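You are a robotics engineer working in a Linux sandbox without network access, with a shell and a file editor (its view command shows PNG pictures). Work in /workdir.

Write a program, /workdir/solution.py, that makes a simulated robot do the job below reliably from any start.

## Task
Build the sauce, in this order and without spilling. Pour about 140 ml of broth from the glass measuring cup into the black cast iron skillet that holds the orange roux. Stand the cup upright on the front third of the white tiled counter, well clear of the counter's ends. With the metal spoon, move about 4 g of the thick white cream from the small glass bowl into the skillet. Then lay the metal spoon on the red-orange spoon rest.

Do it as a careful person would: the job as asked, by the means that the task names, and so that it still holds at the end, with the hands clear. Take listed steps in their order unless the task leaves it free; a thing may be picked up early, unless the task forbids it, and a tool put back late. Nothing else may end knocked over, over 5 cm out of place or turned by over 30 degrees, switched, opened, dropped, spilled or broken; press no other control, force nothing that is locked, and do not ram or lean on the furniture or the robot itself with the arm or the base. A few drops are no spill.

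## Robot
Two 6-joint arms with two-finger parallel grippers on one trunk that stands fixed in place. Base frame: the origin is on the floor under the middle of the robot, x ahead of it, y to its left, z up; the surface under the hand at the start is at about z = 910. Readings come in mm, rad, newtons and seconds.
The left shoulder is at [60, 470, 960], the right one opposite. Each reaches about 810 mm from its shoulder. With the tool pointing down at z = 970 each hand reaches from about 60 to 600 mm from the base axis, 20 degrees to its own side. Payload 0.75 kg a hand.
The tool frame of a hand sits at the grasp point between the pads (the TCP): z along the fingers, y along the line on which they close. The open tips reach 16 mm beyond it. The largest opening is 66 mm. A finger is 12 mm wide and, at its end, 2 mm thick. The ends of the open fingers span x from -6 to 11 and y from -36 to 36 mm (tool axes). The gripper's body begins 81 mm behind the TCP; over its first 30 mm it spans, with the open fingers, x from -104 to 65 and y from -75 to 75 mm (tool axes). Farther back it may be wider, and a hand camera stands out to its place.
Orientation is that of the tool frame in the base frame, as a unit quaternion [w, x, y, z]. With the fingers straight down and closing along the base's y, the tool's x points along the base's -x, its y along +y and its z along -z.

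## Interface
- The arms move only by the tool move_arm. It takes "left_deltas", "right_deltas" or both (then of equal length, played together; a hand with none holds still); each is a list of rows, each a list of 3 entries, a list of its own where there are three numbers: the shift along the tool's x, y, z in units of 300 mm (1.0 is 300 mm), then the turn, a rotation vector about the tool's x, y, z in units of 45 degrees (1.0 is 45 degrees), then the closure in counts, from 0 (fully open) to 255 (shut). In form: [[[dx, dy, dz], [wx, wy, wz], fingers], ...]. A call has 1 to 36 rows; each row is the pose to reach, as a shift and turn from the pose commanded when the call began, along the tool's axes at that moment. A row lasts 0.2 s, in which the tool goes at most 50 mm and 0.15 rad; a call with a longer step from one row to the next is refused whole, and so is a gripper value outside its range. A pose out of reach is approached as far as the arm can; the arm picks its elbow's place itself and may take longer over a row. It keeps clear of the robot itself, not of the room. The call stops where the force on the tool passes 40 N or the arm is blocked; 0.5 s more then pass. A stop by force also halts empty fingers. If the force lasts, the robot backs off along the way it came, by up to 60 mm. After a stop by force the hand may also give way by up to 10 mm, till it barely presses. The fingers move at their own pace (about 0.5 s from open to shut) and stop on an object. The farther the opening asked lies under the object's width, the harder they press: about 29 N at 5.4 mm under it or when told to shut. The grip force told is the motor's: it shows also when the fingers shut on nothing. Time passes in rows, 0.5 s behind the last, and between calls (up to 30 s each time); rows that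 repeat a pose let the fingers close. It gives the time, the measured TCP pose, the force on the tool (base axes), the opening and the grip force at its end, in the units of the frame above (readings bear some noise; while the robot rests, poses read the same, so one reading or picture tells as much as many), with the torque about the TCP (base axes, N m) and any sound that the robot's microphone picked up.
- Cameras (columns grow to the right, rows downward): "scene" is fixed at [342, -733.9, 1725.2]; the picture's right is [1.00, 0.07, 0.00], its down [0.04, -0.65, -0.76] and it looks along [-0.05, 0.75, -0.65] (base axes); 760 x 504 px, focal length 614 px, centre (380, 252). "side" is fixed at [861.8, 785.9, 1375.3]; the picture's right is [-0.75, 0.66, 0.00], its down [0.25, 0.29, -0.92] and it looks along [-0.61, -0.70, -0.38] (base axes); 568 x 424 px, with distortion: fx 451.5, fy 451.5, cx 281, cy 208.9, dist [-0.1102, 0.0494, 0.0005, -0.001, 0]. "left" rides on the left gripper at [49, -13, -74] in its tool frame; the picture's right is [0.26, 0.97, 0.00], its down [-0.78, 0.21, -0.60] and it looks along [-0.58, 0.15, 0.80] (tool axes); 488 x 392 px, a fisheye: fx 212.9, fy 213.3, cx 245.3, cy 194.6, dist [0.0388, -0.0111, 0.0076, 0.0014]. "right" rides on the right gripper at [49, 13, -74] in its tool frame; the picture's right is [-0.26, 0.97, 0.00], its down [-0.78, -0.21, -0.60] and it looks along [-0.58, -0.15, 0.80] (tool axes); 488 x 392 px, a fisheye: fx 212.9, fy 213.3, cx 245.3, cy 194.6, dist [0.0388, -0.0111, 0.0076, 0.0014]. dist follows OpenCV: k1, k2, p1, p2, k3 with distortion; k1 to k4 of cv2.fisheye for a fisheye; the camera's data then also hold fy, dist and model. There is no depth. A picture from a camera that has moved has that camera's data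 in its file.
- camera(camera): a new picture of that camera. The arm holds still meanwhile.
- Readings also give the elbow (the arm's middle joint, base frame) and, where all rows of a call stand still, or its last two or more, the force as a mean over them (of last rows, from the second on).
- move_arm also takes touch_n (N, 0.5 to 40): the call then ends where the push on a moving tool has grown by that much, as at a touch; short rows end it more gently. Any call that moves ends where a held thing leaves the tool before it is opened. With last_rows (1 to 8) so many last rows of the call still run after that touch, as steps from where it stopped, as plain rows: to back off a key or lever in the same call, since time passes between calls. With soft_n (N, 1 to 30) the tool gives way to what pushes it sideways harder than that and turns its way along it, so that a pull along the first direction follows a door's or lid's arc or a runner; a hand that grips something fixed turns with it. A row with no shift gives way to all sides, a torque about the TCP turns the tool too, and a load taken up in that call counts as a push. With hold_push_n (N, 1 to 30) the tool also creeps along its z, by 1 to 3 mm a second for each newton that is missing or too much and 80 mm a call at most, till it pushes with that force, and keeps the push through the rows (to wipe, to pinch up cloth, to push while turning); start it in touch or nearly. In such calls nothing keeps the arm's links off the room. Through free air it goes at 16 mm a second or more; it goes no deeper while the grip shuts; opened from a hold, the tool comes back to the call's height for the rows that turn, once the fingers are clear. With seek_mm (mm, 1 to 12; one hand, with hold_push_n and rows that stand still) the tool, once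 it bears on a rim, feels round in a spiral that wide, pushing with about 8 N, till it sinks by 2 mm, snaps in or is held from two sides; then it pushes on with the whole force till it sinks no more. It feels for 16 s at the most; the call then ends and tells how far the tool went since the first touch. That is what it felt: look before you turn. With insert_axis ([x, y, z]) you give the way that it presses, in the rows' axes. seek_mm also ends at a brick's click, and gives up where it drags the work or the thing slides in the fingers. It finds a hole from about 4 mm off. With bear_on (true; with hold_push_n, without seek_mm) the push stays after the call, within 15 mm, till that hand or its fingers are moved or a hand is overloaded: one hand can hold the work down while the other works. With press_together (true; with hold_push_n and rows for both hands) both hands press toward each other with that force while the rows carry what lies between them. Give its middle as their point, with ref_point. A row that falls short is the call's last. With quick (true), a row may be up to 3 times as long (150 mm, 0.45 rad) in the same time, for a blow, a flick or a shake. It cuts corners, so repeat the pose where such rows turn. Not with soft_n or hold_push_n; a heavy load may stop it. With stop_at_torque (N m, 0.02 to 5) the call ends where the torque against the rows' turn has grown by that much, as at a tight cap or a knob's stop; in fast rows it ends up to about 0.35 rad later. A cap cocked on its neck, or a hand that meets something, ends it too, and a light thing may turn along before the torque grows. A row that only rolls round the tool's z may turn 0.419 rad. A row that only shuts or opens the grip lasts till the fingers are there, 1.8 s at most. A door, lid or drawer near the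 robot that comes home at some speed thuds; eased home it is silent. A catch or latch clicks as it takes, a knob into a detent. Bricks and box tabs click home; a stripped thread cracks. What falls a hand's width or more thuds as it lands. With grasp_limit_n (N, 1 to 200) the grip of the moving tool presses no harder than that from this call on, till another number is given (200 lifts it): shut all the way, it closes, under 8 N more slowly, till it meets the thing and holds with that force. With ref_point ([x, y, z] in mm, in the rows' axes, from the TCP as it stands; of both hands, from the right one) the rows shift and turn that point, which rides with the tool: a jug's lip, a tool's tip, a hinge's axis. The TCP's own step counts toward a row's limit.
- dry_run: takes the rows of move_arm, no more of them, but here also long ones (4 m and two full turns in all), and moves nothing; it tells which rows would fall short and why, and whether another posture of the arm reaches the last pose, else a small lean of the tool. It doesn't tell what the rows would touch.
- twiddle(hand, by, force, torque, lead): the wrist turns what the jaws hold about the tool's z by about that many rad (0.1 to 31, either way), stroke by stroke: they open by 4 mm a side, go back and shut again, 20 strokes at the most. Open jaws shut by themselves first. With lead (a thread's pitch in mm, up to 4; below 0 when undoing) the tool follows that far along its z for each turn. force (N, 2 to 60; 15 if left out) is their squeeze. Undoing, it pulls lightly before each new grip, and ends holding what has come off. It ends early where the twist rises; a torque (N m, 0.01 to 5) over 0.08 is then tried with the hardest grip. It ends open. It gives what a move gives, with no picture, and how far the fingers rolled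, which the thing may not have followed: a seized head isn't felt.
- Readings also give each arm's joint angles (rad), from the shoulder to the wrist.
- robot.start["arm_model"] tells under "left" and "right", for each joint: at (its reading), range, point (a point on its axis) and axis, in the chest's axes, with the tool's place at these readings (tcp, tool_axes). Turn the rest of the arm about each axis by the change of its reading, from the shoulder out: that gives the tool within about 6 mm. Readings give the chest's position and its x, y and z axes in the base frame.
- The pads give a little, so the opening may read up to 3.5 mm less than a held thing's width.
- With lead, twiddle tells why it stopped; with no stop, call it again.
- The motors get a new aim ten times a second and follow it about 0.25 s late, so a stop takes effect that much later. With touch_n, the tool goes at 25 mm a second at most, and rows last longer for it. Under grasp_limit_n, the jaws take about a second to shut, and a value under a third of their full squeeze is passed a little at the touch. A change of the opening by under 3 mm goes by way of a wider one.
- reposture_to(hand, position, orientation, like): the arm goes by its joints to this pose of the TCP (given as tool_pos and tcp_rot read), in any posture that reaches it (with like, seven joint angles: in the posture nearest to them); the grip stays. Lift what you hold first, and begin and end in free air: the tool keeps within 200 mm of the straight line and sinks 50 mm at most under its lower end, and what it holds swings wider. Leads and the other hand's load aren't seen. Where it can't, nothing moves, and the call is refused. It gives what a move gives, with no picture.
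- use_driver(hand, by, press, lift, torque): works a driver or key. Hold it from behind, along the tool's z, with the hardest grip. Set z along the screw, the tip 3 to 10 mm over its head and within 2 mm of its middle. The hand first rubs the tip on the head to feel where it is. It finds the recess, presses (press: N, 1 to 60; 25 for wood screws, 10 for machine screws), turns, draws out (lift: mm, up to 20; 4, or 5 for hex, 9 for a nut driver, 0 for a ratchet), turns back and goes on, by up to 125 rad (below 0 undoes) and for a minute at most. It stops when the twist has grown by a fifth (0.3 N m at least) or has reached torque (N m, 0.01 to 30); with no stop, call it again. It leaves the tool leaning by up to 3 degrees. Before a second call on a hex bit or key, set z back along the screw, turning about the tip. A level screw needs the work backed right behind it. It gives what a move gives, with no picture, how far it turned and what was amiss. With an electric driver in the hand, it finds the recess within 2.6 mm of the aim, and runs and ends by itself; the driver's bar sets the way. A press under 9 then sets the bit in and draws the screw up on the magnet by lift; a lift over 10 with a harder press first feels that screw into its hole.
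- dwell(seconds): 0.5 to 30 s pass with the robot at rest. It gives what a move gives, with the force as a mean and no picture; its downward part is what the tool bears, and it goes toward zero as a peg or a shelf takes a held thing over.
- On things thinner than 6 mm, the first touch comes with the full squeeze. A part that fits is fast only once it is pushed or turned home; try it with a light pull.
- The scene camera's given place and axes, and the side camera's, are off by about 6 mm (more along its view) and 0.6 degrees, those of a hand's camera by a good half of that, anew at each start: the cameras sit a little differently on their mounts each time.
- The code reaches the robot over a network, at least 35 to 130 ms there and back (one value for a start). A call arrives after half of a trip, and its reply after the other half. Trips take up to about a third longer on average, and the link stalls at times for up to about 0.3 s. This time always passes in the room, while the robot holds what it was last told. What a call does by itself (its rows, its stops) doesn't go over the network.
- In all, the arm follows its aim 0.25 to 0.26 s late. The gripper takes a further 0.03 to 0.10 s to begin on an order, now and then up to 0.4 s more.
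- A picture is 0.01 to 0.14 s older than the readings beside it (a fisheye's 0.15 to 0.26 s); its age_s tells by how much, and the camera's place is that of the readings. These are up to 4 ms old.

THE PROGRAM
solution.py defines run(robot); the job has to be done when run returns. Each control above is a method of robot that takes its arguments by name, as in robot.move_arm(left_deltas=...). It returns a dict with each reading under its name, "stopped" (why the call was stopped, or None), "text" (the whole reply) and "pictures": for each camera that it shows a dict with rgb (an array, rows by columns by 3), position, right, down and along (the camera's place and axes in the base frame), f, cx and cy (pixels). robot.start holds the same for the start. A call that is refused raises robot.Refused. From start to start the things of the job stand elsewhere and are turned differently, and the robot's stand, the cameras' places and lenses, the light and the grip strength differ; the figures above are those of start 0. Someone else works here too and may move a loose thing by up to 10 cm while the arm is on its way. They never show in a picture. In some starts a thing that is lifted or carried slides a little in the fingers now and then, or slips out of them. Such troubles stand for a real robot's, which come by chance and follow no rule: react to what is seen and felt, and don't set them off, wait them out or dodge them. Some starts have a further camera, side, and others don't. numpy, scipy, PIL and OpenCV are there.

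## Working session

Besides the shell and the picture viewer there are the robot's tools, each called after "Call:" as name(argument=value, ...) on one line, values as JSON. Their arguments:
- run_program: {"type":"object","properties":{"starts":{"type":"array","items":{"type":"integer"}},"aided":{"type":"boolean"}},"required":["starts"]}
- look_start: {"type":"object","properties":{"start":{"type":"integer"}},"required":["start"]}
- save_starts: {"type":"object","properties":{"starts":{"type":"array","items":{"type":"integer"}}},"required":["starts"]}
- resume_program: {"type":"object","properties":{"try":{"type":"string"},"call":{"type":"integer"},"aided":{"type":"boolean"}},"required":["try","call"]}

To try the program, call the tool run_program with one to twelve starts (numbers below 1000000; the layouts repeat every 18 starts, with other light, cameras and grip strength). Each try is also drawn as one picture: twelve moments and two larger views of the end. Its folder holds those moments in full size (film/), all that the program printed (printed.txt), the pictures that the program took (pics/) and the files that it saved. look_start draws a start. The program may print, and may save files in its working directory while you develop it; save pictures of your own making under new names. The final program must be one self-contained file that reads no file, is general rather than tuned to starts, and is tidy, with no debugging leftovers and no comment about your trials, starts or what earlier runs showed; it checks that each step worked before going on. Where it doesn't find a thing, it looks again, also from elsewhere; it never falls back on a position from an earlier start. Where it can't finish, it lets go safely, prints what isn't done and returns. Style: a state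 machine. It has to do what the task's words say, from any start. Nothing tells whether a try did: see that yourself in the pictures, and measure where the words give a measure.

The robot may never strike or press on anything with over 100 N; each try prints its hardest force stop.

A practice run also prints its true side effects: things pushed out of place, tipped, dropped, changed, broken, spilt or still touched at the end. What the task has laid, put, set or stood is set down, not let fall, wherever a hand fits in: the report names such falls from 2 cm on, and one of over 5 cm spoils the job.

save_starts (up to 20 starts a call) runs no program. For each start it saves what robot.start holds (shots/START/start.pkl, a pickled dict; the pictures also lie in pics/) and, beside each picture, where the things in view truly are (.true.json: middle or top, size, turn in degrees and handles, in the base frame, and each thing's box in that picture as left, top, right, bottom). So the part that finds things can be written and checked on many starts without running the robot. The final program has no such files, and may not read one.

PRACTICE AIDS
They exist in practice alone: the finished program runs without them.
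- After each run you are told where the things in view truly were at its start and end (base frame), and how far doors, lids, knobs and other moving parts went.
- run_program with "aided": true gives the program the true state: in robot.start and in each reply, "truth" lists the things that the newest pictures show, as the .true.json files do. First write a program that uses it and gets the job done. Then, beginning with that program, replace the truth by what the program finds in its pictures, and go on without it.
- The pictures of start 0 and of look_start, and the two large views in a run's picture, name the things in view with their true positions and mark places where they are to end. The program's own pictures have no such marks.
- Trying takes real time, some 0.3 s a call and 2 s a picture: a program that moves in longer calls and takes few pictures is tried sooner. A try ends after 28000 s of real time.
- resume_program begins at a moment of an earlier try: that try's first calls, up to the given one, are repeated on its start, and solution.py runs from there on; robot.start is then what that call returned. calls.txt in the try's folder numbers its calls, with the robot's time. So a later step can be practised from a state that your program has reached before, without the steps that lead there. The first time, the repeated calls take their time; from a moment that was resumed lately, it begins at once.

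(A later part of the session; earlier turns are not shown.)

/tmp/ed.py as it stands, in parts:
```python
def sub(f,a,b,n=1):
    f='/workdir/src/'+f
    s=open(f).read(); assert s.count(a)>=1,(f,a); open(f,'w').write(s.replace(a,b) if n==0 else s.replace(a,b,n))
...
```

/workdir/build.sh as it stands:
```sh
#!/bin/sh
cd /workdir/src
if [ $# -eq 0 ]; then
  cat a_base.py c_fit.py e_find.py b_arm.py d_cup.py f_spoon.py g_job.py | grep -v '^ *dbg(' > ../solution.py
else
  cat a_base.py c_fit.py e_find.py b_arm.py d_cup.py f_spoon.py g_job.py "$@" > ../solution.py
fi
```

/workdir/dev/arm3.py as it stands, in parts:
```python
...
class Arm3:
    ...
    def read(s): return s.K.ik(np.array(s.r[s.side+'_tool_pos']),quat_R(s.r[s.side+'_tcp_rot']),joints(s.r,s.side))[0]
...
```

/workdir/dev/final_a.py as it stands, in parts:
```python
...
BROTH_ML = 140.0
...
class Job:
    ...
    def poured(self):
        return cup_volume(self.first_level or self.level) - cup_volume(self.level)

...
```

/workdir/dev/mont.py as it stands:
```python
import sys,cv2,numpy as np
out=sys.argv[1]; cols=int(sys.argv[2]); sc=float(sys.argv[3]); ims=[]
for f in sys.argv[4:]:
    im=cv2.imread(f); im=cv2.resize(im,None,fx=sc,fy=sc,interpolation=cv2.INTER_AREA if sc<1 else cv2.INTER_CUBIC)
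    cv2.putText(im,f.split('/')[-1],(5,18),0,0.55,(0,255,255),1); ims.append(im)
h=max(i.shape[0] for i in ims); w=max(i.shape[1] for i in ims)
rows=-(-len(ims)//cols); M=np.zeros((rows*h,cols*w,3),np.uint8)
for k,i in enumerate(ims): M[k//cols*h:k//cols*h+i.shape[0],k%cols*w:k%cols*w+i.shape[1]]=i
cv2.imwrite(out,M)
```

```bash
cd /workdir; cat src/g_job.py
```

```text
# ---------------------------------------------------------------- the job

SURVEY = [((370, 420, 1150), -10, 86, 0), ((350, 260, 1150), 20, 45, 50), ((350, 140, 1150), -30, 84, -20),
          ((350, 130, 1150), -100, 48, -120), ((400, 290, 1150), -30, 42, -160), ((360, 330, 1150), -20, 90, -100)]
SURVEY_SHIFTS = [(0, 0, 0), (-40, 70, 10), (10, -25, -20)]
TRIES = 5


class Job:
    """The state machine: each state does one step, checks it, and returns the next state."""

    def __init__(self, robot):
        self.robot = robot
        self.right, self.left = Arm(robot, "right"), Arm(robot, "left")
        self.cup = self.pan = self.left_pan = self.spoon = self.bowl = self.rest = self.cup_place = None
        self.cup_hold = self.spoon_hold = self.first_level = self.dip_z = None
        self.level, self.load, self.cream = 70.0, 0.0, 0.0
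        self.undone = ["the broth is not poured", "the cup is not stood at the front of the counter",
                       "the cream is not in the skillet", "the spoon is not on its rest"]

    def run(self):
        state, visits, failures = self.find_spoon, Counter(), Counter()
        while state is not None:
            visits[state.__name__] += 1
            try:
                if visits[state.__name__] > 3 * TRIES:
                    raise Trouble("the job makes no headway")
                state = state()
            except (Trouble, self.robot.Refused) as trouble:
                print(f"{state.__name__}: {trouble}")
                failures[state.__name__] += 1
                resume = self.let_go()
                tries = 2 if state in (self.find_cup, self.find_spoon) else TRIES
                state = resume if failures[state.__name__] < tries else None
        print("Not done: " + "; ".join(self.undone) + "." if self.undone else "The sauce is built.")

    def let_go(self):
        """Puts down what a hand holds, clears the hand, and tells from which state the job can go on."""
        if self.cup_done() or self.spoon is None:
            arm, put_down, resume = self.left, self.put_spoon_back, self.find_spoon
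        else:
            arm, put_down, resume = self.right, self.put_cup_down, self.check_cup if self.cup_hold else self.find_cup
        for _ in range(3):
            try:
                put_down()
                return resume
            except (Trouble, self.robot.Refused) as trouble:
                print(f"while letting go: {trouble}")
        self.cup_hold = self.spoon_hold = None
        arm.set_grip(AJAR)
        with suppress(Trouble):
            self.rise(arm)
        return resume

    # ------------------------------------------------------------ looking and moving

    def park(self, arm):
        arm.swing(Pose([280, arm.chain.shoulder[1], 1160], tool_axes(0, 90)))

    def rise(self, arm):
        if arm.goal().pos[2] < COUNTER_Z + 120:
            arm.go(arm.goal() @ Pose([0, 0, -60]))
        arm.grip = OPEN
        arm.lift(220)

    def survey(self, arm, *shapes):
        """Views of the counter on the arm's side, and the things in them; if one is missing, from elsewhere."""
        side = np.sign(arm.chain.shoulder[1])
        self.park(self.left if arm is self.right else self.right)
        for shift in SURVEY_SHIFTS:
            views = []
            for place, yaw, pitch, roll in SURVEY:
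                arm.swing(Pose(np.add(place, shift) * [1, side, 1], tool_axes(side * yaw, pitch, side * roll)))
                views.append(arm.look())
            try:
                if not arm.calibrated:
                    arm.calibrate(views)
                return views, *(self.find(shape, views) for shape in shapes)
            except Trouble as trouble:
                print(f"survey: {trouble}")
        raise Trouble(f"looking again on the {arm.side} has not helped")

    @staticmethod
    def find(shape, views, guess=None, enough=0.6):
        best = max((shape.sight(view, guess, enough) for view in views), key=lambda sighting: sighting.sureness)
        if best.sureness < SURE:
            raise Trouble(f"the {shape.name} is not seen")
        return best.pose

    @staticmethod
    def hover(arm, place, short, height, pitch):
        """Brings the camera, uppermost on the hand, to a height over a place or so far short of it."""
        yaw = bearing(place - arm.chain.shoulder)
        eye = place - short * heading(yaw) + height * UP
        arm.swing(Pose.placing(arm.mount.pos, eye, tool_axes(yaw + np.copysign(20, arm.aim[5]), pitch, 180)), 0.7)

    @staticmethod
    def within_wrist_range(arm, poses_at, side=0):
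        """The least turn from the ideal heading at which the wrist reaches some poses, if possible on a given side."""
        for swerve, side in [(swerve, each) for each in (side, 0) for swerve in sorted(range(-16, 17), key=abs)]:
            solutions = [arm.solve(pose, 0.07) for pose in poses_at(swerve)]
            rolls = [angles[5] for angles in solutions if angles is not None]
            if len(rolls) == len(solutions) and np.ptp(rolls) < 2 and side * rolls[0] >= 0:
                return swerve
        raise Trouble(f"it is out of the {arm.side} arm's reach")

    # ------------------------------------------------------------ the broth

    def poured(self):
        return cup_volume(self.first_level or self.level) - cup_volume(self.level)

    def broth_missing(self):
        return self.poured() < 0.88 * BROTH_ML

    def cup_done(self):
        return len(self.undone) <= 2

    def find_cup(self):
        views, self.pan, self.cup = self.survey(self.right, pan_shape(self.poured()), cup_shape(self.level))
        if self.cup_place is None:
            self.cup_place = place_for_cup(views, self.cup, self.pan)
        return self.check_pan

    def check_pan(self):
        """Looks at the skillet with both hands; the left one stays, to watch it while the cup hides it."""
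        self.hover(self.right, self.pan.pos, 120, 270, 50)
        self.hover(self.left, self.pan.pos, 150, 290, 48)
        self.pan = self.find(pan_shape(self.poured()), [self.right.look()], self.pan)
        self.left_pan = self.find(pan_shape(self.poured()), [self.left.look()], self.pan)
        dbg('pan', self.pan.pos, self.left_pan.pos)
        return self.check_cup

    def check_cup(self):
        """Looks straight down on the standing cup, to see what is left to do with it."""
        for _ in range(3):
            self.hover(self.right, self.cup.pos, 0, 255, 72)
            view = self.right.look()
            self.cup = self.find(cup_shape(self.level), [view], self.cup)
            if apart(self.cup.pos, view.pose.pos) < 25:
                break
        self.cup, self.level = measure_standing_cup(view, self.cup, self.level)
        self.first_level = self.first_level or self.level
        dbg('standing', self.cup.pos, self.cup.yaw, self.level, self.poured())
        if self.broth_missing() or apart(self.cup.pos, self.cup_place) > 50:
            return self.take_cup
        print(f"{self.poured():.0f} ml of broth are poured, and the cup stands upright.")
        self.undone = self.undone[-2:]
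        self.park(self.right)
        return self.take_spoon

    def take_cup(self):
        arm, shape = self.right, cup_shape(self.level)

        def grasp(swerve, back=0.0):
            return self.cup @ Pose.about(CUP_BAR, attitude(swerve)) @ CUP_GRASP @ Pose([0, 0, -back])

        swerve = self.within_wrist_range(arm, lambda turned: [grasp(turned), grasp(turned, 100)], side=1)
        if abs(arm.solve(grasp(swerve, 100))[5] - arm.aim[5]) > 1:
            arm.swing(grasp(swerve, 100).shifted(100 * UP))
        for back, grip in ((100, OPEN), (50, AJAR)):
            arm.grip = grip
            arm.go(grasp(swerve, back))
            arm.settle(3)
            seen = shape.sight(arm.look(), self.cup, 0.4)
            dbg('before', seen.sureness, seen.pose.pos - self.cup.pos, swerve)
            if seen.sureness < 0.35 or apart(seen.pose.pos, self.cup.pos) > 12:
                self.cup = seen.pose if seen.sureness > SURE else self.cup
                self.rise(arm)
                return self.check_cup
            self.cup = Pose(seen.pose.pos, self.cup.rot)
        for push in (8, 13, 18):
            arm.go(grasp(swerve).shifted(push * heading(self.cup.yaw)), step=10, learn=False)
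            arm.set_grip(SHUT, 5)
            if 2.5 < arm.width() <= 4.9:
                break
            arm.set_grip(AJAR)
        else:
            raise Trouble("the cup's handle does not come to lie behind the pads")
        hold = (Pose.about(CUP_BAR, attitude(swerve)) @ CUP_GRASP).inverse()
        seen = measure_held_cup(arm.look(), hold, self.level, 0.2, CUP_BAR, [2, 1, 2, 3, 0.4, 0.3])
        dbg('held', seen.support, seen.hold.inverse()(FINGERTIP), seen.level)
        self.cup_hold = seen.hold if seen.support > HELD_SURE else hold
        held = arm.pose() @ self.cup_hold
        self.cup = Pose(held.pos, attitude(held.yaw))
        arm.expect_new_load()
        self.carry_cup(self.cup, CARRY_HEIGHT + 12, step=10)
        self.carry_cup(self.cup, CARRY_HEIGHT)
        self.watch_cup()
        if abs((CUP_GRASP @ self.cup_hold).pitch) > 8:
            raise Trouble("the cup hangs askew in the fingers")
        return self.pour if self.broth_missing() and arm.aim[5] > 0 else self.stand_cup

    def carry_cup(self, over, height, step=15, **options):
        """Brings the cup to a height over a pose; its toe goes there in a straight line."""
        goal = over.shifted(height * UP) @ self.cup_hold.inverse()
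        self.right.go(goal, about=self.cup_hold(CUP_TOE), step=step, **options)

    def feel_cup(self):
        if not 1.5 < self.right.width() < 6.2:
            raise Trouble("the cup's handle has slipped from behind the pads")

    def watch_cup(self, level_spread=0.5):
        """Looks at the held cup, notes how far it has slid, and gives the broth's level."""
        self.feel_cup()
        view = self.right.look()
        seen = track_held_cup(view, self.cup_hold, self.level, level_spread)
        dbg('watch', seen.support, self.right.width(), seen.hold.inverse()(FINGERTIP), (view.tool @ seen.hold).pitch, (CUP_GRASP @ seen.hold).pitch, self.level, seen.level)
        if seen.support < 0.12:
            raise Trouble("the cup is not seen where it was held")
        if seen.support < HELD_SURE:
            return self.level
        self.cup_hold = seen.hold
        return seen.level

    def watch_pan(self):
        """Tells whether the skillet has been moved since the left hand last saw it, and takes note."""
        view = self.left.look().without((self.right.pose() @ self.cup_hold)(CUP_BODY))
        seen = self.find(pan_shape(self.poured()), [view], self.left_pan)
        shift = (seen.pos - self.left_pan.pos) * [1, 1, 0]
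        dbg('pan shift', shift)
        if np.linalg.norm(shift) < 5:
            return False
        self.pan, self.left_pan = self.pan.shifted(shift), seen
        return True

    def cup_tilt(self):
        return (self.right.goal() @ self.cup_hold).pitch

    def pouring(self, tilt):
        """The cup's pose at a tilt, on its own side of the skillet, with its wall just clear of the skillet's rim."""
        yaw, slope = bearing(self.pan.pos - self.cup.pos), np.radians(tilt) + CUP_TAPER
        height = CARRY_HEIGHT + 0.23 * tilt
        away = PAN_RIM[0] + (PAN_RIM[1] - height) * np.tan(slope) + RIM_GAP / np.cos(slope)
        toe = np.r_[self.pan.pos[:2], self.cup.pos[2] + height] - away * heading(yaw)
        return Pose.placing(CUP_TOE, toe, attitude(yaw, tilt))

    def bring_cup_to_pan(self):
        self.watch_pan()
        for _ in range(3):
            self.carry_cup(self.pouring(0), 0)
            self.feel_cup()
            if not self.watch_pan():
                return
        raise Trouble("the skillet does not stay where it was seen")

    def tip_cup(self, tilt, rate):
        """Tips the cup to a tilt, at about so many degrees a second, in stages of two seconds at most."""
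        start = self.cup_tilt()
        stages = int(abs(tilt - start) / rate / 2) + 1
        for stage in range(stages):
            shares = (stage + ease(int(abs(tilt - start) / rate * 5 / stages) + 2)) / stages
            last = stage == stages - 1
            self.right.trace([self.pouring(start + (tilt - start) * t) @ self.cup_hold.inverse() for t in shares],
                             hold=int(last), learn=last)
            self.feel_cup()

    def pour(self):
        """Pours most of the broth in large steps and the rest in small ones, reading the level after each."""
        self.bring_cup_to_pan()
        self.tip_cup(tilt_keeping(self.level) - 5, 12)
        self.level = self.watch_cup()
        for step in range(12):
            missing = BROTH_ML - self.poured()
            if missing < 7:
                break
            if missing > 45 and step < 2:
                self.tip_cup(tilt_keeping(cup_level(cup_volume(self.level) - min(missing - 21, 75))), 6)
                self.right.hold_still(4)
            else:
                self.tip_cup(self.cup_tilt() + min(2.6, (missing - 4) / 13), 6)
                self.right.hold_still(1)
            self.level = min(self.level, level_kept((self.right.pose() @ self.cup_hold).pitch))
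            self.level = self.watch_cup(3)
            dbg('tilted', self.cup_tilt(), (self.right.pose() @ self.cup_hold).pitch, self.level, self.poured())
        self.tip_cup(0, 14)
        return self.stand_cup

    def stand_cup(self):
        """Carries the cup to its place, and heads it so that it could be taken again."""
        arm = self.right
        if apart(self.cup_place, self.pan.pos) < 200:
            self.cup_place[1] = self.pan.pos[1] - 200
        yaw = bearing(self.cup_place - arm.chain.shoulder) + (13 if arm.aim[5] > 0 else -8)
        self.carry_cup(Pose(np.r_[self.cup_place[:2], self.cup.pos[2]], attitude(yaw)), CARRY_HEIGHT)
        self.level = self.watch_cup(2)
        self.put_cup_down()
        return self.check_cup

    def put_cup_down(self):
        """Rights the held cup about its toe, sets it on the counter there, and takes the hand off it."""
        arm = self.right
        if self.cup_hold is not None:
            held = arm.goal() @ self.cup_hold
            self.level = min(self.level, level_kept(held.pitch))
            self.cup = Pose.placing(CUP_TOE, np.r_[held(CUP_TOE)[:2], self.cup.pos[2]], attitude(held.yaw))
            for height in (8, -7) if arm.width() > 1.5 else ():
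                with suppress(Trouble):
                    self.carry_cup(self.cup, height, step=10, learn=False)
            arm.expect_new_load()
        self.cup_hold = None
        if arm.grip == SHUT:
            arm.set_grip(AJAR)
            arm.go(arm.goal() @ Pose([0, 0, -50]), step=20)
        self.rise(arm)

    # ------------------------------------------------------------ the cream

    def cream_missing(self):
        return self.cream < 0.7 * CREAM_G

    def find_spoon(self):
        _, self.spoon, self.rest, self.bowl = self.survey(self.left, SPOON, REST, BOWL)
        return self.take_spoon if self.cup_done() else self.find_cup

    def at_spoon(self, spoon, height, grasp=SPOON_GRASP):
        """The tool's pose for a spoon that lies so, or above it, turned as little as the wrist needs."""
        arm = self.left

        def poses_at(swerve):
            tool = spoon @ Pose.about(grasp(FINGERTIP), attitude(swerve)) @ grasp
            return [tool, arm.raised(tool, 130)]

        tool = poses_at(self.within_wrist_range(arm, poses_at))[0]
        return arm.raised(tool, height) if height > 0 else tool.shifted(height * UP)

    def move_left(self, goal, **options):
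        """Goes straight where the wrist's range allows it, and else round by the joints, high up."""
        arm = self.left
        end = arm.solve(goal)
        if end is None or abs(end[5] - arm.aim[5]) > 0.8 or arm.goal().angle_to(goal) > 0.8:
            arm.lift(145)
            arm.swing(arm.raised(goal, COUNTER_Z + 145 - goal.pos[2]), 0.7)
        arm.go(goal, **options)

    def vessels(self):
        return [(self.bowl.pos, 58, 45), (self.left_pan.pos, 130, 52)]

    def room_for(self, spoon, grasp):
        return clearance((spoon @ grasp)(NARROW_HAND), self.vessels())

    def lies_well(self, spoon, margin):
        """Whether the hand has the room and the reach to lift a spoon that lies so."""
        tools = (spoon @ Pose.about(SPOON_PINCH, attitude(swerve)) @ SPOON_GRASP for swerve in (0, 15))
        return (min(clearance(spoon(SPOON_BODY), self.vessels()), self.room_for(spoon, SPOON_GRASP)) > margin
                and any(self.left.solve(tool.shifted((30 + 2 * margin) * UP), 0.07) is not None for tool in tools))

    def choose_grasp(self):
        """The proper grasp if the spoon lies well; else one to pull it by that keeps off bowl and skillet."""
        if self.lies_well(self.spoon, 2):
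            return SPOON_GRASP
        for grasp in sorted(SPOON_PULLS, key=lambda each: -min(6, self.room_for(self.spoon, each))):
            with suppress(Trouble):
                self.at_spoon(self.spoon, 0, grasp)
                if self.room_for(self.spoon, grasp) > -4:
                    return grasp
        raise Trouble("the hand cannot get at the spoon")

    def look_at_spoon(self, height, grasp):
        """Looks at the lying spoon from a height; tells whether it still lies where it did."""
        arm = self.left
        arm.grip = OPEN if height > 100 else NARROW
        self.move_left(self.at_spoon(self.spoon, height, grasp))
        arm.settle(4 if height > 20 else 1.5)
        view = arm.look()
        if height > 100:
            with suppress(Trouble):
                self.bowl = self.find(BOWL, [view], self.bowl, 0.4)
        seen = SPOON.sight(view, standing(self.spoon.pos, self.spoon.yaw) if height > 100 else self.spoon)
        dbg('lying', height, seen.sureness, seen.pose.pos, seen.pose.yaw, self.bowl.pos, self.room_for(seen.pose, grasp), ([SPOON_GRASP] + SPOON_PULLS).index(grasp))
        if seen.sureness < SURE:
            if height > 100:
                raise Trouble("the spoon is not seen")
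            return False
        before, self.spoon = self.spoon, seen.pose
        return apart(before.pos, self.spoon.pos) < (20 if height > 100 else 8) and before.angle_to(self.spoon) < 0.2

    def take_spoon(self):
        """Comes down on the spoon in stages, and begins again from above if it has been moved."""
        for _ in range(5):
            self.left.lift(130)
            if not self.look_at_spoon(130, self.choose_grasp()):
                continue
            grasp = self.choose_grasp()
            if all(self.look_at_spoon(height, grasp) for height in ([45, 16] if grasp is SPOON_GRASP else [45])):
                return self.pinch_spoon if grasp is SPOON_GRASP else self.pull_spoon_clear(grasp)
        raise Trouble("the spoon does not stay where it was seen")

    def pull_spoon_clear(self, grasp):
        """Draws the spoon over the counter to the nearest place where it can be taken properly."""
        arm, front = self.left, self.cup_place[0] - CUP_SETBACK
        tool, radial = self.at_spoon(self.spoon, 0, grasp), self.spoon.pos - arm.chain.shoulder
        rest = [(self.rest([x, 0, 0]), radius, 20) for x, radius in REST_DRUMS]
        for shift in sorted(grid(range(-90, 91, 10), range(-90, 91, 10), [0]), key=np.linalg.norm):
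            pull = Pose.about(self.spoon.pos, attitude(bearing(radial + shift) - bearing(radial)), shift)
            spoon = pull @ self.spoon
            if (spoon([[-35, 0, 0], SPOON_DISH])[:, 0].min() > front + 25 and clearance(spoon(SPOON_BODY), rest) > 3
                    and self.lies_well(spoon, 12) and arm.chain.inverse(pull @ tool, arm.aim, 0.02)[1]):
                break
        else:
            raise Trouble("there is no room to take the spoon")
        dbg('pull', shift)
        arm.go(tool, step=10)
        arm.settle(1.5)
        arm.set_grip(SHUT, 4)
        arm.go((pull @ tool).shifted(3 * UP), step=10)
        arm.go(pull @ tool, learn=False)
        self.spoon = spoon
        self.put_spoon_back()
        return self.take_spoon

    def pinch_spoon(self):
        """Shuts the fingers on the spoon's neck, each time lower, until it lies behind the pads; then lifts it."""
        arm, height = self.left, 0.0
        for _ in range(6):
            arm.go(self.at_spoon(self.spoon, height), step=8)
            if not arm.settle(1.2):
                height += max(0.0, arm.pose().pos[2] - arm.goal().pos[2]) + 1
                continue
            arm.set_grip(SHUT, 4)
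            if arm.width() < 3.8:
                break
            height += 2 if arm.width() > 7 else -1.6
            arm.set_grip(NARROW)
        else:
            raise Trouble("the spoon's neck does not come to lie behind the pads")
        self.spoon_hold = SPOON_GRASP.inverse()
        arm.go(arm.goal().shifted(18 * UP), step=12)
        self.watch_spoon(SPOON_SLIDE[1:])
        arm.lift(135)
        return self.scoop if self.cream_missing() else self.lay_spoon

    def watch_spoon(self, spreads=SPOON_SLIDE):
        """Looks at the held spoon and notes how far it has slid; gives the view, and the view without the spoon."""
        if not 2.2 < self.left.width() < 4.3:
            raise Trouble("the spoon's neck is not behind the pads")
        view = self.left.look()
        for spread in spreads:
            hold, support = measure_held_spoon(view, self.spoon_hold, spread)
            if support > 0.65:
                break
        dbg('spoon', support, self.left.width(), (SPOON_GRASP @ hold)(SPOON_TIP), (SPOON_GRASP @ hold).pitch, np.degrees(turn_vector((SPOON_GRASP @ hold).rot))[0])
        if support < 0.45 or abs((SPOON_GRASP @ hold).pitch) > 10:
            raise Trouble("the spoon has turned in the fingers")
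        self.spoon_hold = hold
        return view, view.without(*[(view.tool @ hold)(outline.points) for outline in SPOON.outlines])

    def spooning(self, point, place, yaw, tilt, roll=0.0):
        """The tool's pose with a point of the spoon at a place."""
        return Pose.placing(point, place, attitude(yaw, tilt, roll)) @ self.spoon_hold.inverse()

    def spoon_heading(self, place):
        return bearing(place - self.left.chain.shoulder) + 34

    def in_bowl(self, ahead, height, tilt):
        """The tool's pose with the spoon's tip so far beyond the bowl's middle and so high over the cream."""
        yaw = self.spoon_heading(self.bowl.pos)
        return self.spooning(SPOON_TIP, self.bowl.pos + ahead * heading(yaw) + (CREAM_Z + height) * UP, yaw, tilt)

    def over(self, place, tilt, roll=0.0):
        """The tool's pose with the spoon's head well over a place on the counter."""
        return self.spooning(SPOON_DISH, place + 115 * UP, self.spoon_heading(place) - 0.5 * roll, tilt, roll)

    def watch_bowl(self):
        """Brings the spoon's tip close over the cream, and makes sure of the bowl's place on the way."""
        for _ in range(3):
            if self.dip_z is None:
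                self.move_left(self.over(self.bowl.pos + 75 * heading(self.spoon_heading(self.bowl.pos) + 90), 8))
                self.bowl = self.find(BOWL, [self.watch_spoon()[1]], self.bowl, 0.4)
                self.left.go(self.in_bowl(26, 58, 18), about=self.spoon_hold(SPOON_TIP), hold=0, learn=False)
            self.left.go(self.in_bowl(26, 16, 30), about=self.spoon_hold(SPOON_TIP))
            seen = BOWL.fit(self.watch_spoon()[1], self.bowl)
            dbg('bowl', seen.support, seen.pose.pos - self.bowl.pos)
            if seen.support > 0.35:
                self.bowl = seen.pose
                self.dip_z = self.dip_z or self.bowl.pos[2] + CREAM_Z - DIP_DEPTH
                return
            self.dip_z = None
        raise Trouble("the bowl does not stay where it was seen")

    def dip(self):
        """Dips the spoon, raises its tip to dip_z, and brings it out briskly, as the cream slides off a slow one."""
        arm, depth = self.left, float(np.clip(self.bowl.pos[2] + CREAM_Z - self.dip_z, 3, 15))
        arm.trace([self.in_bowl(26 + 3 * t, 16 - (19 + depth) * t, 30) for t in [*ease(5), 1, 1]]
                  + [self.in_bowl(29, 3 * t - 3 - depth, 30) for t in ease(3)], hold=3, learn=False)
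        dbg('dipped', self.dip_z, (arm.pose() @ self.spoon_hold)(SPOON_TIP)[2], self.bowl.pos[2] + CREAM_Z)
        arm.trace([self.in_bowl(30, 45 - depth, 22), self.in_bowl(32, 55, 3), self.in_bowl(33, 68, -8),
                   self.in_bowl(33, 76, -14)], hold=7, learn=False, quick=True)

    def weigh_cream(self):
        self.load = cream_on_spoon(self.watch_spoon()[0], self.spoon_hold)
        dbg('load', self.load)
        return self.load

    def scoop(self):
        """Dips the spoon, deeper or less deep, until it bears the cream that is missing, and lets that settle in it."""
        wanted, self.dip_z = CREAM_G - self.cream, None
        for attempt in range(12):
            self.watch_bowl()
            self.dip()
            if abs(self.weigh_cream() + 0.15 - wanted) < 0.55 + 0.04 * attempt:
                self.carry_spoon(self.bowl.pos + 15 * UP, -28, hold=20)
                self.carry_spoon(self.bowl.pos, -8)
                if abs(self.weigh_cream() - wanted) < 0.65 + 0.04 * attempt:
                    return self.drop_cream
            self.dip_z += float(np.clip((self.load - wanted) / GRAMS_PER_MM, -2, 2))
        raise Trouble("the spoon does not take up the right amount of cream")

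    def carry_spoon(self, place, tilt, roll=0.0, **options):
        self.left.go(self.over(place, tilt, roll), about=self.spoon_hold(SPOON_DISH), **{"swivel": 0.13, **options})

    def empty_spoon(self, place):
        """Rolls the spoon on its side over a place until the cream has dropped off."""
        for _ in range(3):
            self.carry_spoon(place, 0, 90, hold=16)
            self.carry_spoon(place, -8, swivel=0.28, quick=True)
            if self.weigh_cream() < 0.5:
                return
        raise Trouble("the cream does not leave the spoon")

    def drop_place(self):
        """A place in the near half of the skillet that the spoon can be brought over."""
        inward = unit((self.left.chain.shoulder - self.left_pan.pos) * [1, 1, 0])
        places = [self.left_pan.pos + way * inward for way in (42, 52, 62, 72)]
        return next((at for at in places if self.left.solve(self.over(at, -8), 0.15) is not None), places[-1])

    def drop_cream(self):
        for _ in range(3):
            before, place = self.left_pan.pos, self.drop_place()
            self.carry_spoon(place, -8)
            view, around = self.watch_spoon()
            self.left_pan = self.find(pan_shape(self.poured()), [around], self.left_pan, 0.3)
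            dbg('pan', self.left_pan.pos - before)
            if apart(before, self.left_pan.pos) < 20:
                break
        else:
            raise Trouble("the skillet does not stay where it was seen")
        self.load = (self.load + (cream_on_spoon(view, self.spoon_hold) or self.load)) / 2
        dbg('load', self.load)
        self.cream += self.load
        self.empty_spoon(place)
        if self.cream_missing():
            return self.scoop
        print(f"{self.cream:.1f} g of cream are in the skillet.")
        self.undone = self.undone[-1:]
        return self.lay_spoon

    def laying_grasp(self):
        """The tool on the spoon, at its first slant: a spoon that has turned is turned back by what it is laid on."""
        return Pose.placing(FINGERTIP, self.spoon_hold.inverse()(FINGERTIP), SPOON_GRASP.rot)

    def lay_spoon(self):
        arm, heights = self.left, [130, 55]
        for _ in range(8):
            self.move_left(self.at_spoon(self.rest, heights[0], self.laying_grasp()))
            _, around = self.watch_spoon()
            before, self.rest = self.rest, self.find(REST, [around], self.rest, 0.3)
            if apart(before.pos, self.rest.pos) > 25 or before.angle_to(self.rest) > 0.2:
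                arm.lift(140)
                heights = [130, 55]
            elif len(heights) > 1:
                heights.pop(0)
            else:
                break
        else:
            raise Trouble("the spoon rest does not stay where it was seen")
        self.spoon = self.rest.shifted(4 * UP)
        self.put_spoon_back()
        return self.check_spoon

    def put_spoon_back(self):
        """Lays the held spoon at the pose of self.spoon, and takes the hand off it."""
        arm = self.left
        if self.spoon_hold is not None and arm.width() > 0.8:
            if self.load > 0.5:
                self.load = 0.0
                self.carry_spoon(self.bowl.pos, -8)
                self.empty_spoon(self.bowl.pos)
            grasp = self.laying_grasp()
            if apart(arm.goal().pos, self.spoon.pos) > 50:
                self.move_left(self.at_spoon(self.spoon, 130, grasp))
            arm.go(self.at_spoon(self.spoon, 22, grasp), step=15)
            with suppress(Trouble):
                arm.go(self.at_spoon(self.spoon, -1, grasp), step=8, learn=False)
        self.spoon_hold = None
        if arm.grip == SHUT:
            arm.set_grip(185)
        arm.lift(70, step=15)
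        arm.grip = OPEN
        arm.lift(150)

    def check_spoon(self):
        view = self.left.look()
        self.rest = self.find(REST, [view], self.rest)
        place = self.rest @ Pose(SPOON_DISH)
        if apart(self.find(SPOON_ON_RED, [view], place).pos, place.pos) > 22:
            raise Trouble("the spoon does not lie on its rest")
        self.undone = []
        with suppress(Trouble):
            self.park(self.left)


def run(robot):
    Job(robot).run()
```

```bash
cd /workdir; fs=""; for s in 210 215 211 219 212 213 214 206; do d=runs/049_start$s; f=$(ls $d/pics/*_right.png | tail -2 | head -1); cp $f dev/p_$s.png; fs="$fs dev/p_$s.png"; done; python dev/mont.py dev/m1.png 4 0.9 $fs; ls runs/049_start210/pics | tail
```

```text
040_right.json
040_right.png
041_scene.json
041_scene.png
046_right.json
046_right.png
056_right.json
056_right.png
058_right.json
058_right.png
```

View /workdir/dev/m1.png

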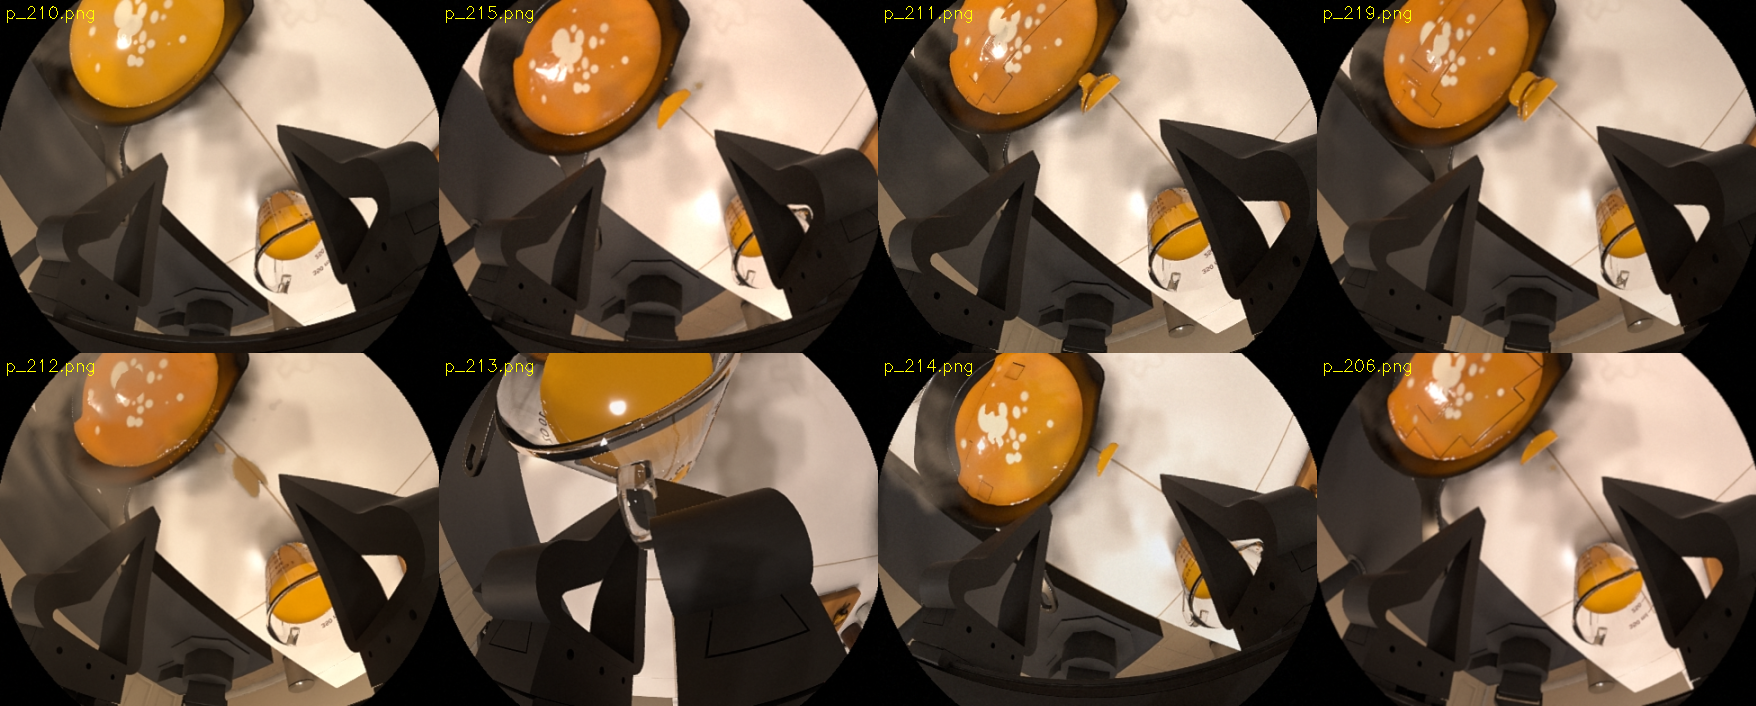

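```bash
cd /workdir; for s in 206 207 208 209 210 211 212; do echo == $s; grep -E "tilted|standing" runs/047_start$s/debug.txt | cut -c1-110; done; for s in 210 215 211 219 214 206; do echo == $s; grep -v -E "^(watch|before|held|pan)" runs/049_start$s/printed.txt | head -12 | cut -c1-150; done; grep -n "def ease" -A6 src/*.py; grep -n "def tilt_keeping" -B14 -A10 src/d_cup.py
```

```text
== 206
standing [ 369.8  -193.24  914.09] 44.35 73.12 0.0
tilted 39.46 39.44 60.05 67.98
tilted 45.8 45.39 51.95 107.79
tilted 48.26 48.31 47.7 127.98
tilted 49.03 48.63 45.66 137.49
standing [ 336.45 -190.52  917.72] 57.78 44.81 141.44
== 207
standing [ 371.95 -146.09  916.31] 44.22 73.17 0.0
tilted 39.51 39.29 60.72 64.9
tilted 45.51 45.07 51.6 109.74
tilted 47.54 47.51 46.82 132.37
tilted 47.89 47.9 44.92 141.22
standing [ 334.17 -145.35  920.04] 63.47 45.09 140.41
== 208
standing [ 431.66 -252.63  911.57] 44.23 73.49 0.0
tilted 39.32 39.08 62.32 58.52
tilted 45.3 45.14 52.63 106.51
tilted 47.46 47.34 48.17 127.78
tilted 48.17 47.9 45.71 139.25
standing [ 399.1  -248.33  915.16] 45.66 46.55 135.37
== 209
standing [ 375.54 -144.86  914.69] 44.56 73.38 0.0
tilted 42.09 41.57 55.46 92.13
tilted 45.51 45.48 48.91 123.67
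tilted 46.72 46.56 46.98 132.73
tilted 47.27 47.18 45.44 139.91
standing [ 336.36 -144.72  918.31] 64.04 46.74 133.85
== 210
standing [ 429.37 -143.26  911.85] 44.33 73.36 0.0
tilted 39.49 39.24 61.93 59.79
tilted 45.47 44.89 53.42 101.97
tilted 48.14 48.12 47.76 128.97
tilted 48.61 48.39 45.27 140.57
standing [ 392.09 -140.76  915.91] 57.58 44.61 143.65
== 211
standing [ 436.7  -193.86  913.14] 44.14 73.79 0.0
tilted 38.95 38.66 63.24 55.48
tilted 45.09 44.62 53.51 103.91
tilted 47.49 47.01 48.89 126.0
tilted 48.21 48.04 46.35 137.92
standing [ 405.79 -191.97  917.04] 51.15 46.36 137.87
== 212
standing [ 427.53 -197.43  912.73] 44.39 73.72 0.0
tilted 39.04 38.49 62.05 61.1
tilted 45.07 44.46 52.76 107.11
tilted 47.27 46.95 47.81 130.68
tilted 47.77 47.58 45.14 143.11
standing [ 394.9  -195.97  917.07] 51.81 46.32 137.64
== 210
variant fast
tilt 46.9 46 poured 113
standing 119
wall 443 began 05:33:24
== 215
variant fast
tilt 47.2 47 poured 115
standing 118
wall 443 began 05:33:27
== 211
variant medium
tilt 46.1 45 poured 89
standing 103
wall 463 began 05:32:09
== 219
variant medium
tilt 45.8 45 poured 95
standing 105
wall 520 began 05:32:07
== 214
variant late
tilt 39.1 38 poured 52
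tilt 45.1 44 poured 97
standing 106
wall 606 began 05:33:19
== 206
variant late
tilt 38.9 39 poured 47
tilt 45.1 45 poured 103
standing 109
wall 596 began 05:33:23
src/a_base.py:66:def ease(count):
src/a_base.py-67-    t = np.arange(1, count + 1) / count
src/a_base.py-68-    return t * t * (3 - 2 * t)
src/a_base.py-69-
src/a_base.py-70-
src/a_base.py-71-class Pose:
src/a_base.py-72-    """A place and a set of axes; a @ b chains them, and pose(points) maps points."""
45-
46-def cup_volume(level):
47-    return np.pi * (cup_radius(level) ** 3 - cup_radius(8) ** 3) / (3000 * CUP_TAPER)
48-
49-
50-def cup_level(volume):
51-    return ((volume * 3000 * CUP_TAPER / np.pi + cup_radius(8) ** 3) ** (1 / 3) - cup_radius(0)) / CUP_TAPER
52-
53-
54-def level_kept(tilt):
55-    """The level at which the broth stops running when the cup is tipped toward its spout."""
56-    return CUP_BRIM[1] - CUP_BRIM[0] * np.tan(np.radians(tilt))
57-
58-
59:def tilt_keeping(level):
60-    return float(np.degrees(np.arctan2(CUP_BRIM[1] - level, CUP_BRIM[0])))
61-
62-
63-def cup_shape(level):
64-    return Shape("measuring cup", [Outline(circle(cup_radius(level), level), yellowness, -1, 0.15, 4.0),
65-                                   Outline(circle(*CUP_RIM), brightness, 1, 0.08)])
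66-
67-
68-def broth_edge(view, state):
69-    """The edge of the broth, as far as it is seen through the cup's mouth.
```

```bash
cd /workdir; rm -rf src_v6; cp -r src src_v6; cd dev; python - <<'E'
from ed import *
sub('g_job.py','min(missing - 21, 75))), 6)','min(missing - 15, 75))), 12)')
sub('g_job.py','if missing < 7:','if missing < 6:')
sub('g_job.py','min(2.6, (missing - 4) / 13)','min(2.6, (missing - 3) / 13)')
sub('g_job.py','self.poured() < 0.88 * BROTH_ML','self.poured() < 0.9 * BROTH_ML')
sub('g_job.py','"""Pours most of the broth in large steps and the rest in small ones, reading the level after each."""','"""Pours in steps and reads the level after each; the large ones are brisk, as a slow stream dribbles."""')
E
cd ..; ./build.sh; diff dev/final_a.py solution.py; awk 'length>120' solution.py | wc -l; cp solution.py dev/final_b.py; python -c "import ast;ast.parse(open('solution.py').read())"
```

```text
1075c1075
<         return self.poured() < 0.88 * BROTH_ML
---
>         return self.poured() < 0.9 * BROTH_ML
1214c1214
<         """Pours most of the broth in large steps and the rest in small ones, reading the level after each."""
---
>         """Pours in steps and reads the level after each; the large ones are brisk, as a slow stream dribbles."""
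1220c1220
<             if missing < 7:
---
>             if missing < 6:
1223c1223
<                 self.tip_cup(tilt_keeping(cup_level(cup_volume(self.level) - min(missing - 21, 75))), 6)
---
>                 self.tip_cup(tilt_keeping(cup_level(cup_volume(self.level) - min(missing - 15, 75))), 12)
1226c1226
<                 self.tip_cup(self.cup_tilt() + min(2.6, (missing - 4) / 13), 6)
---
>                 self.tip_cup(self.cup_tilt() + min(2.6, (missing - 3) / 13), 6)
0
```

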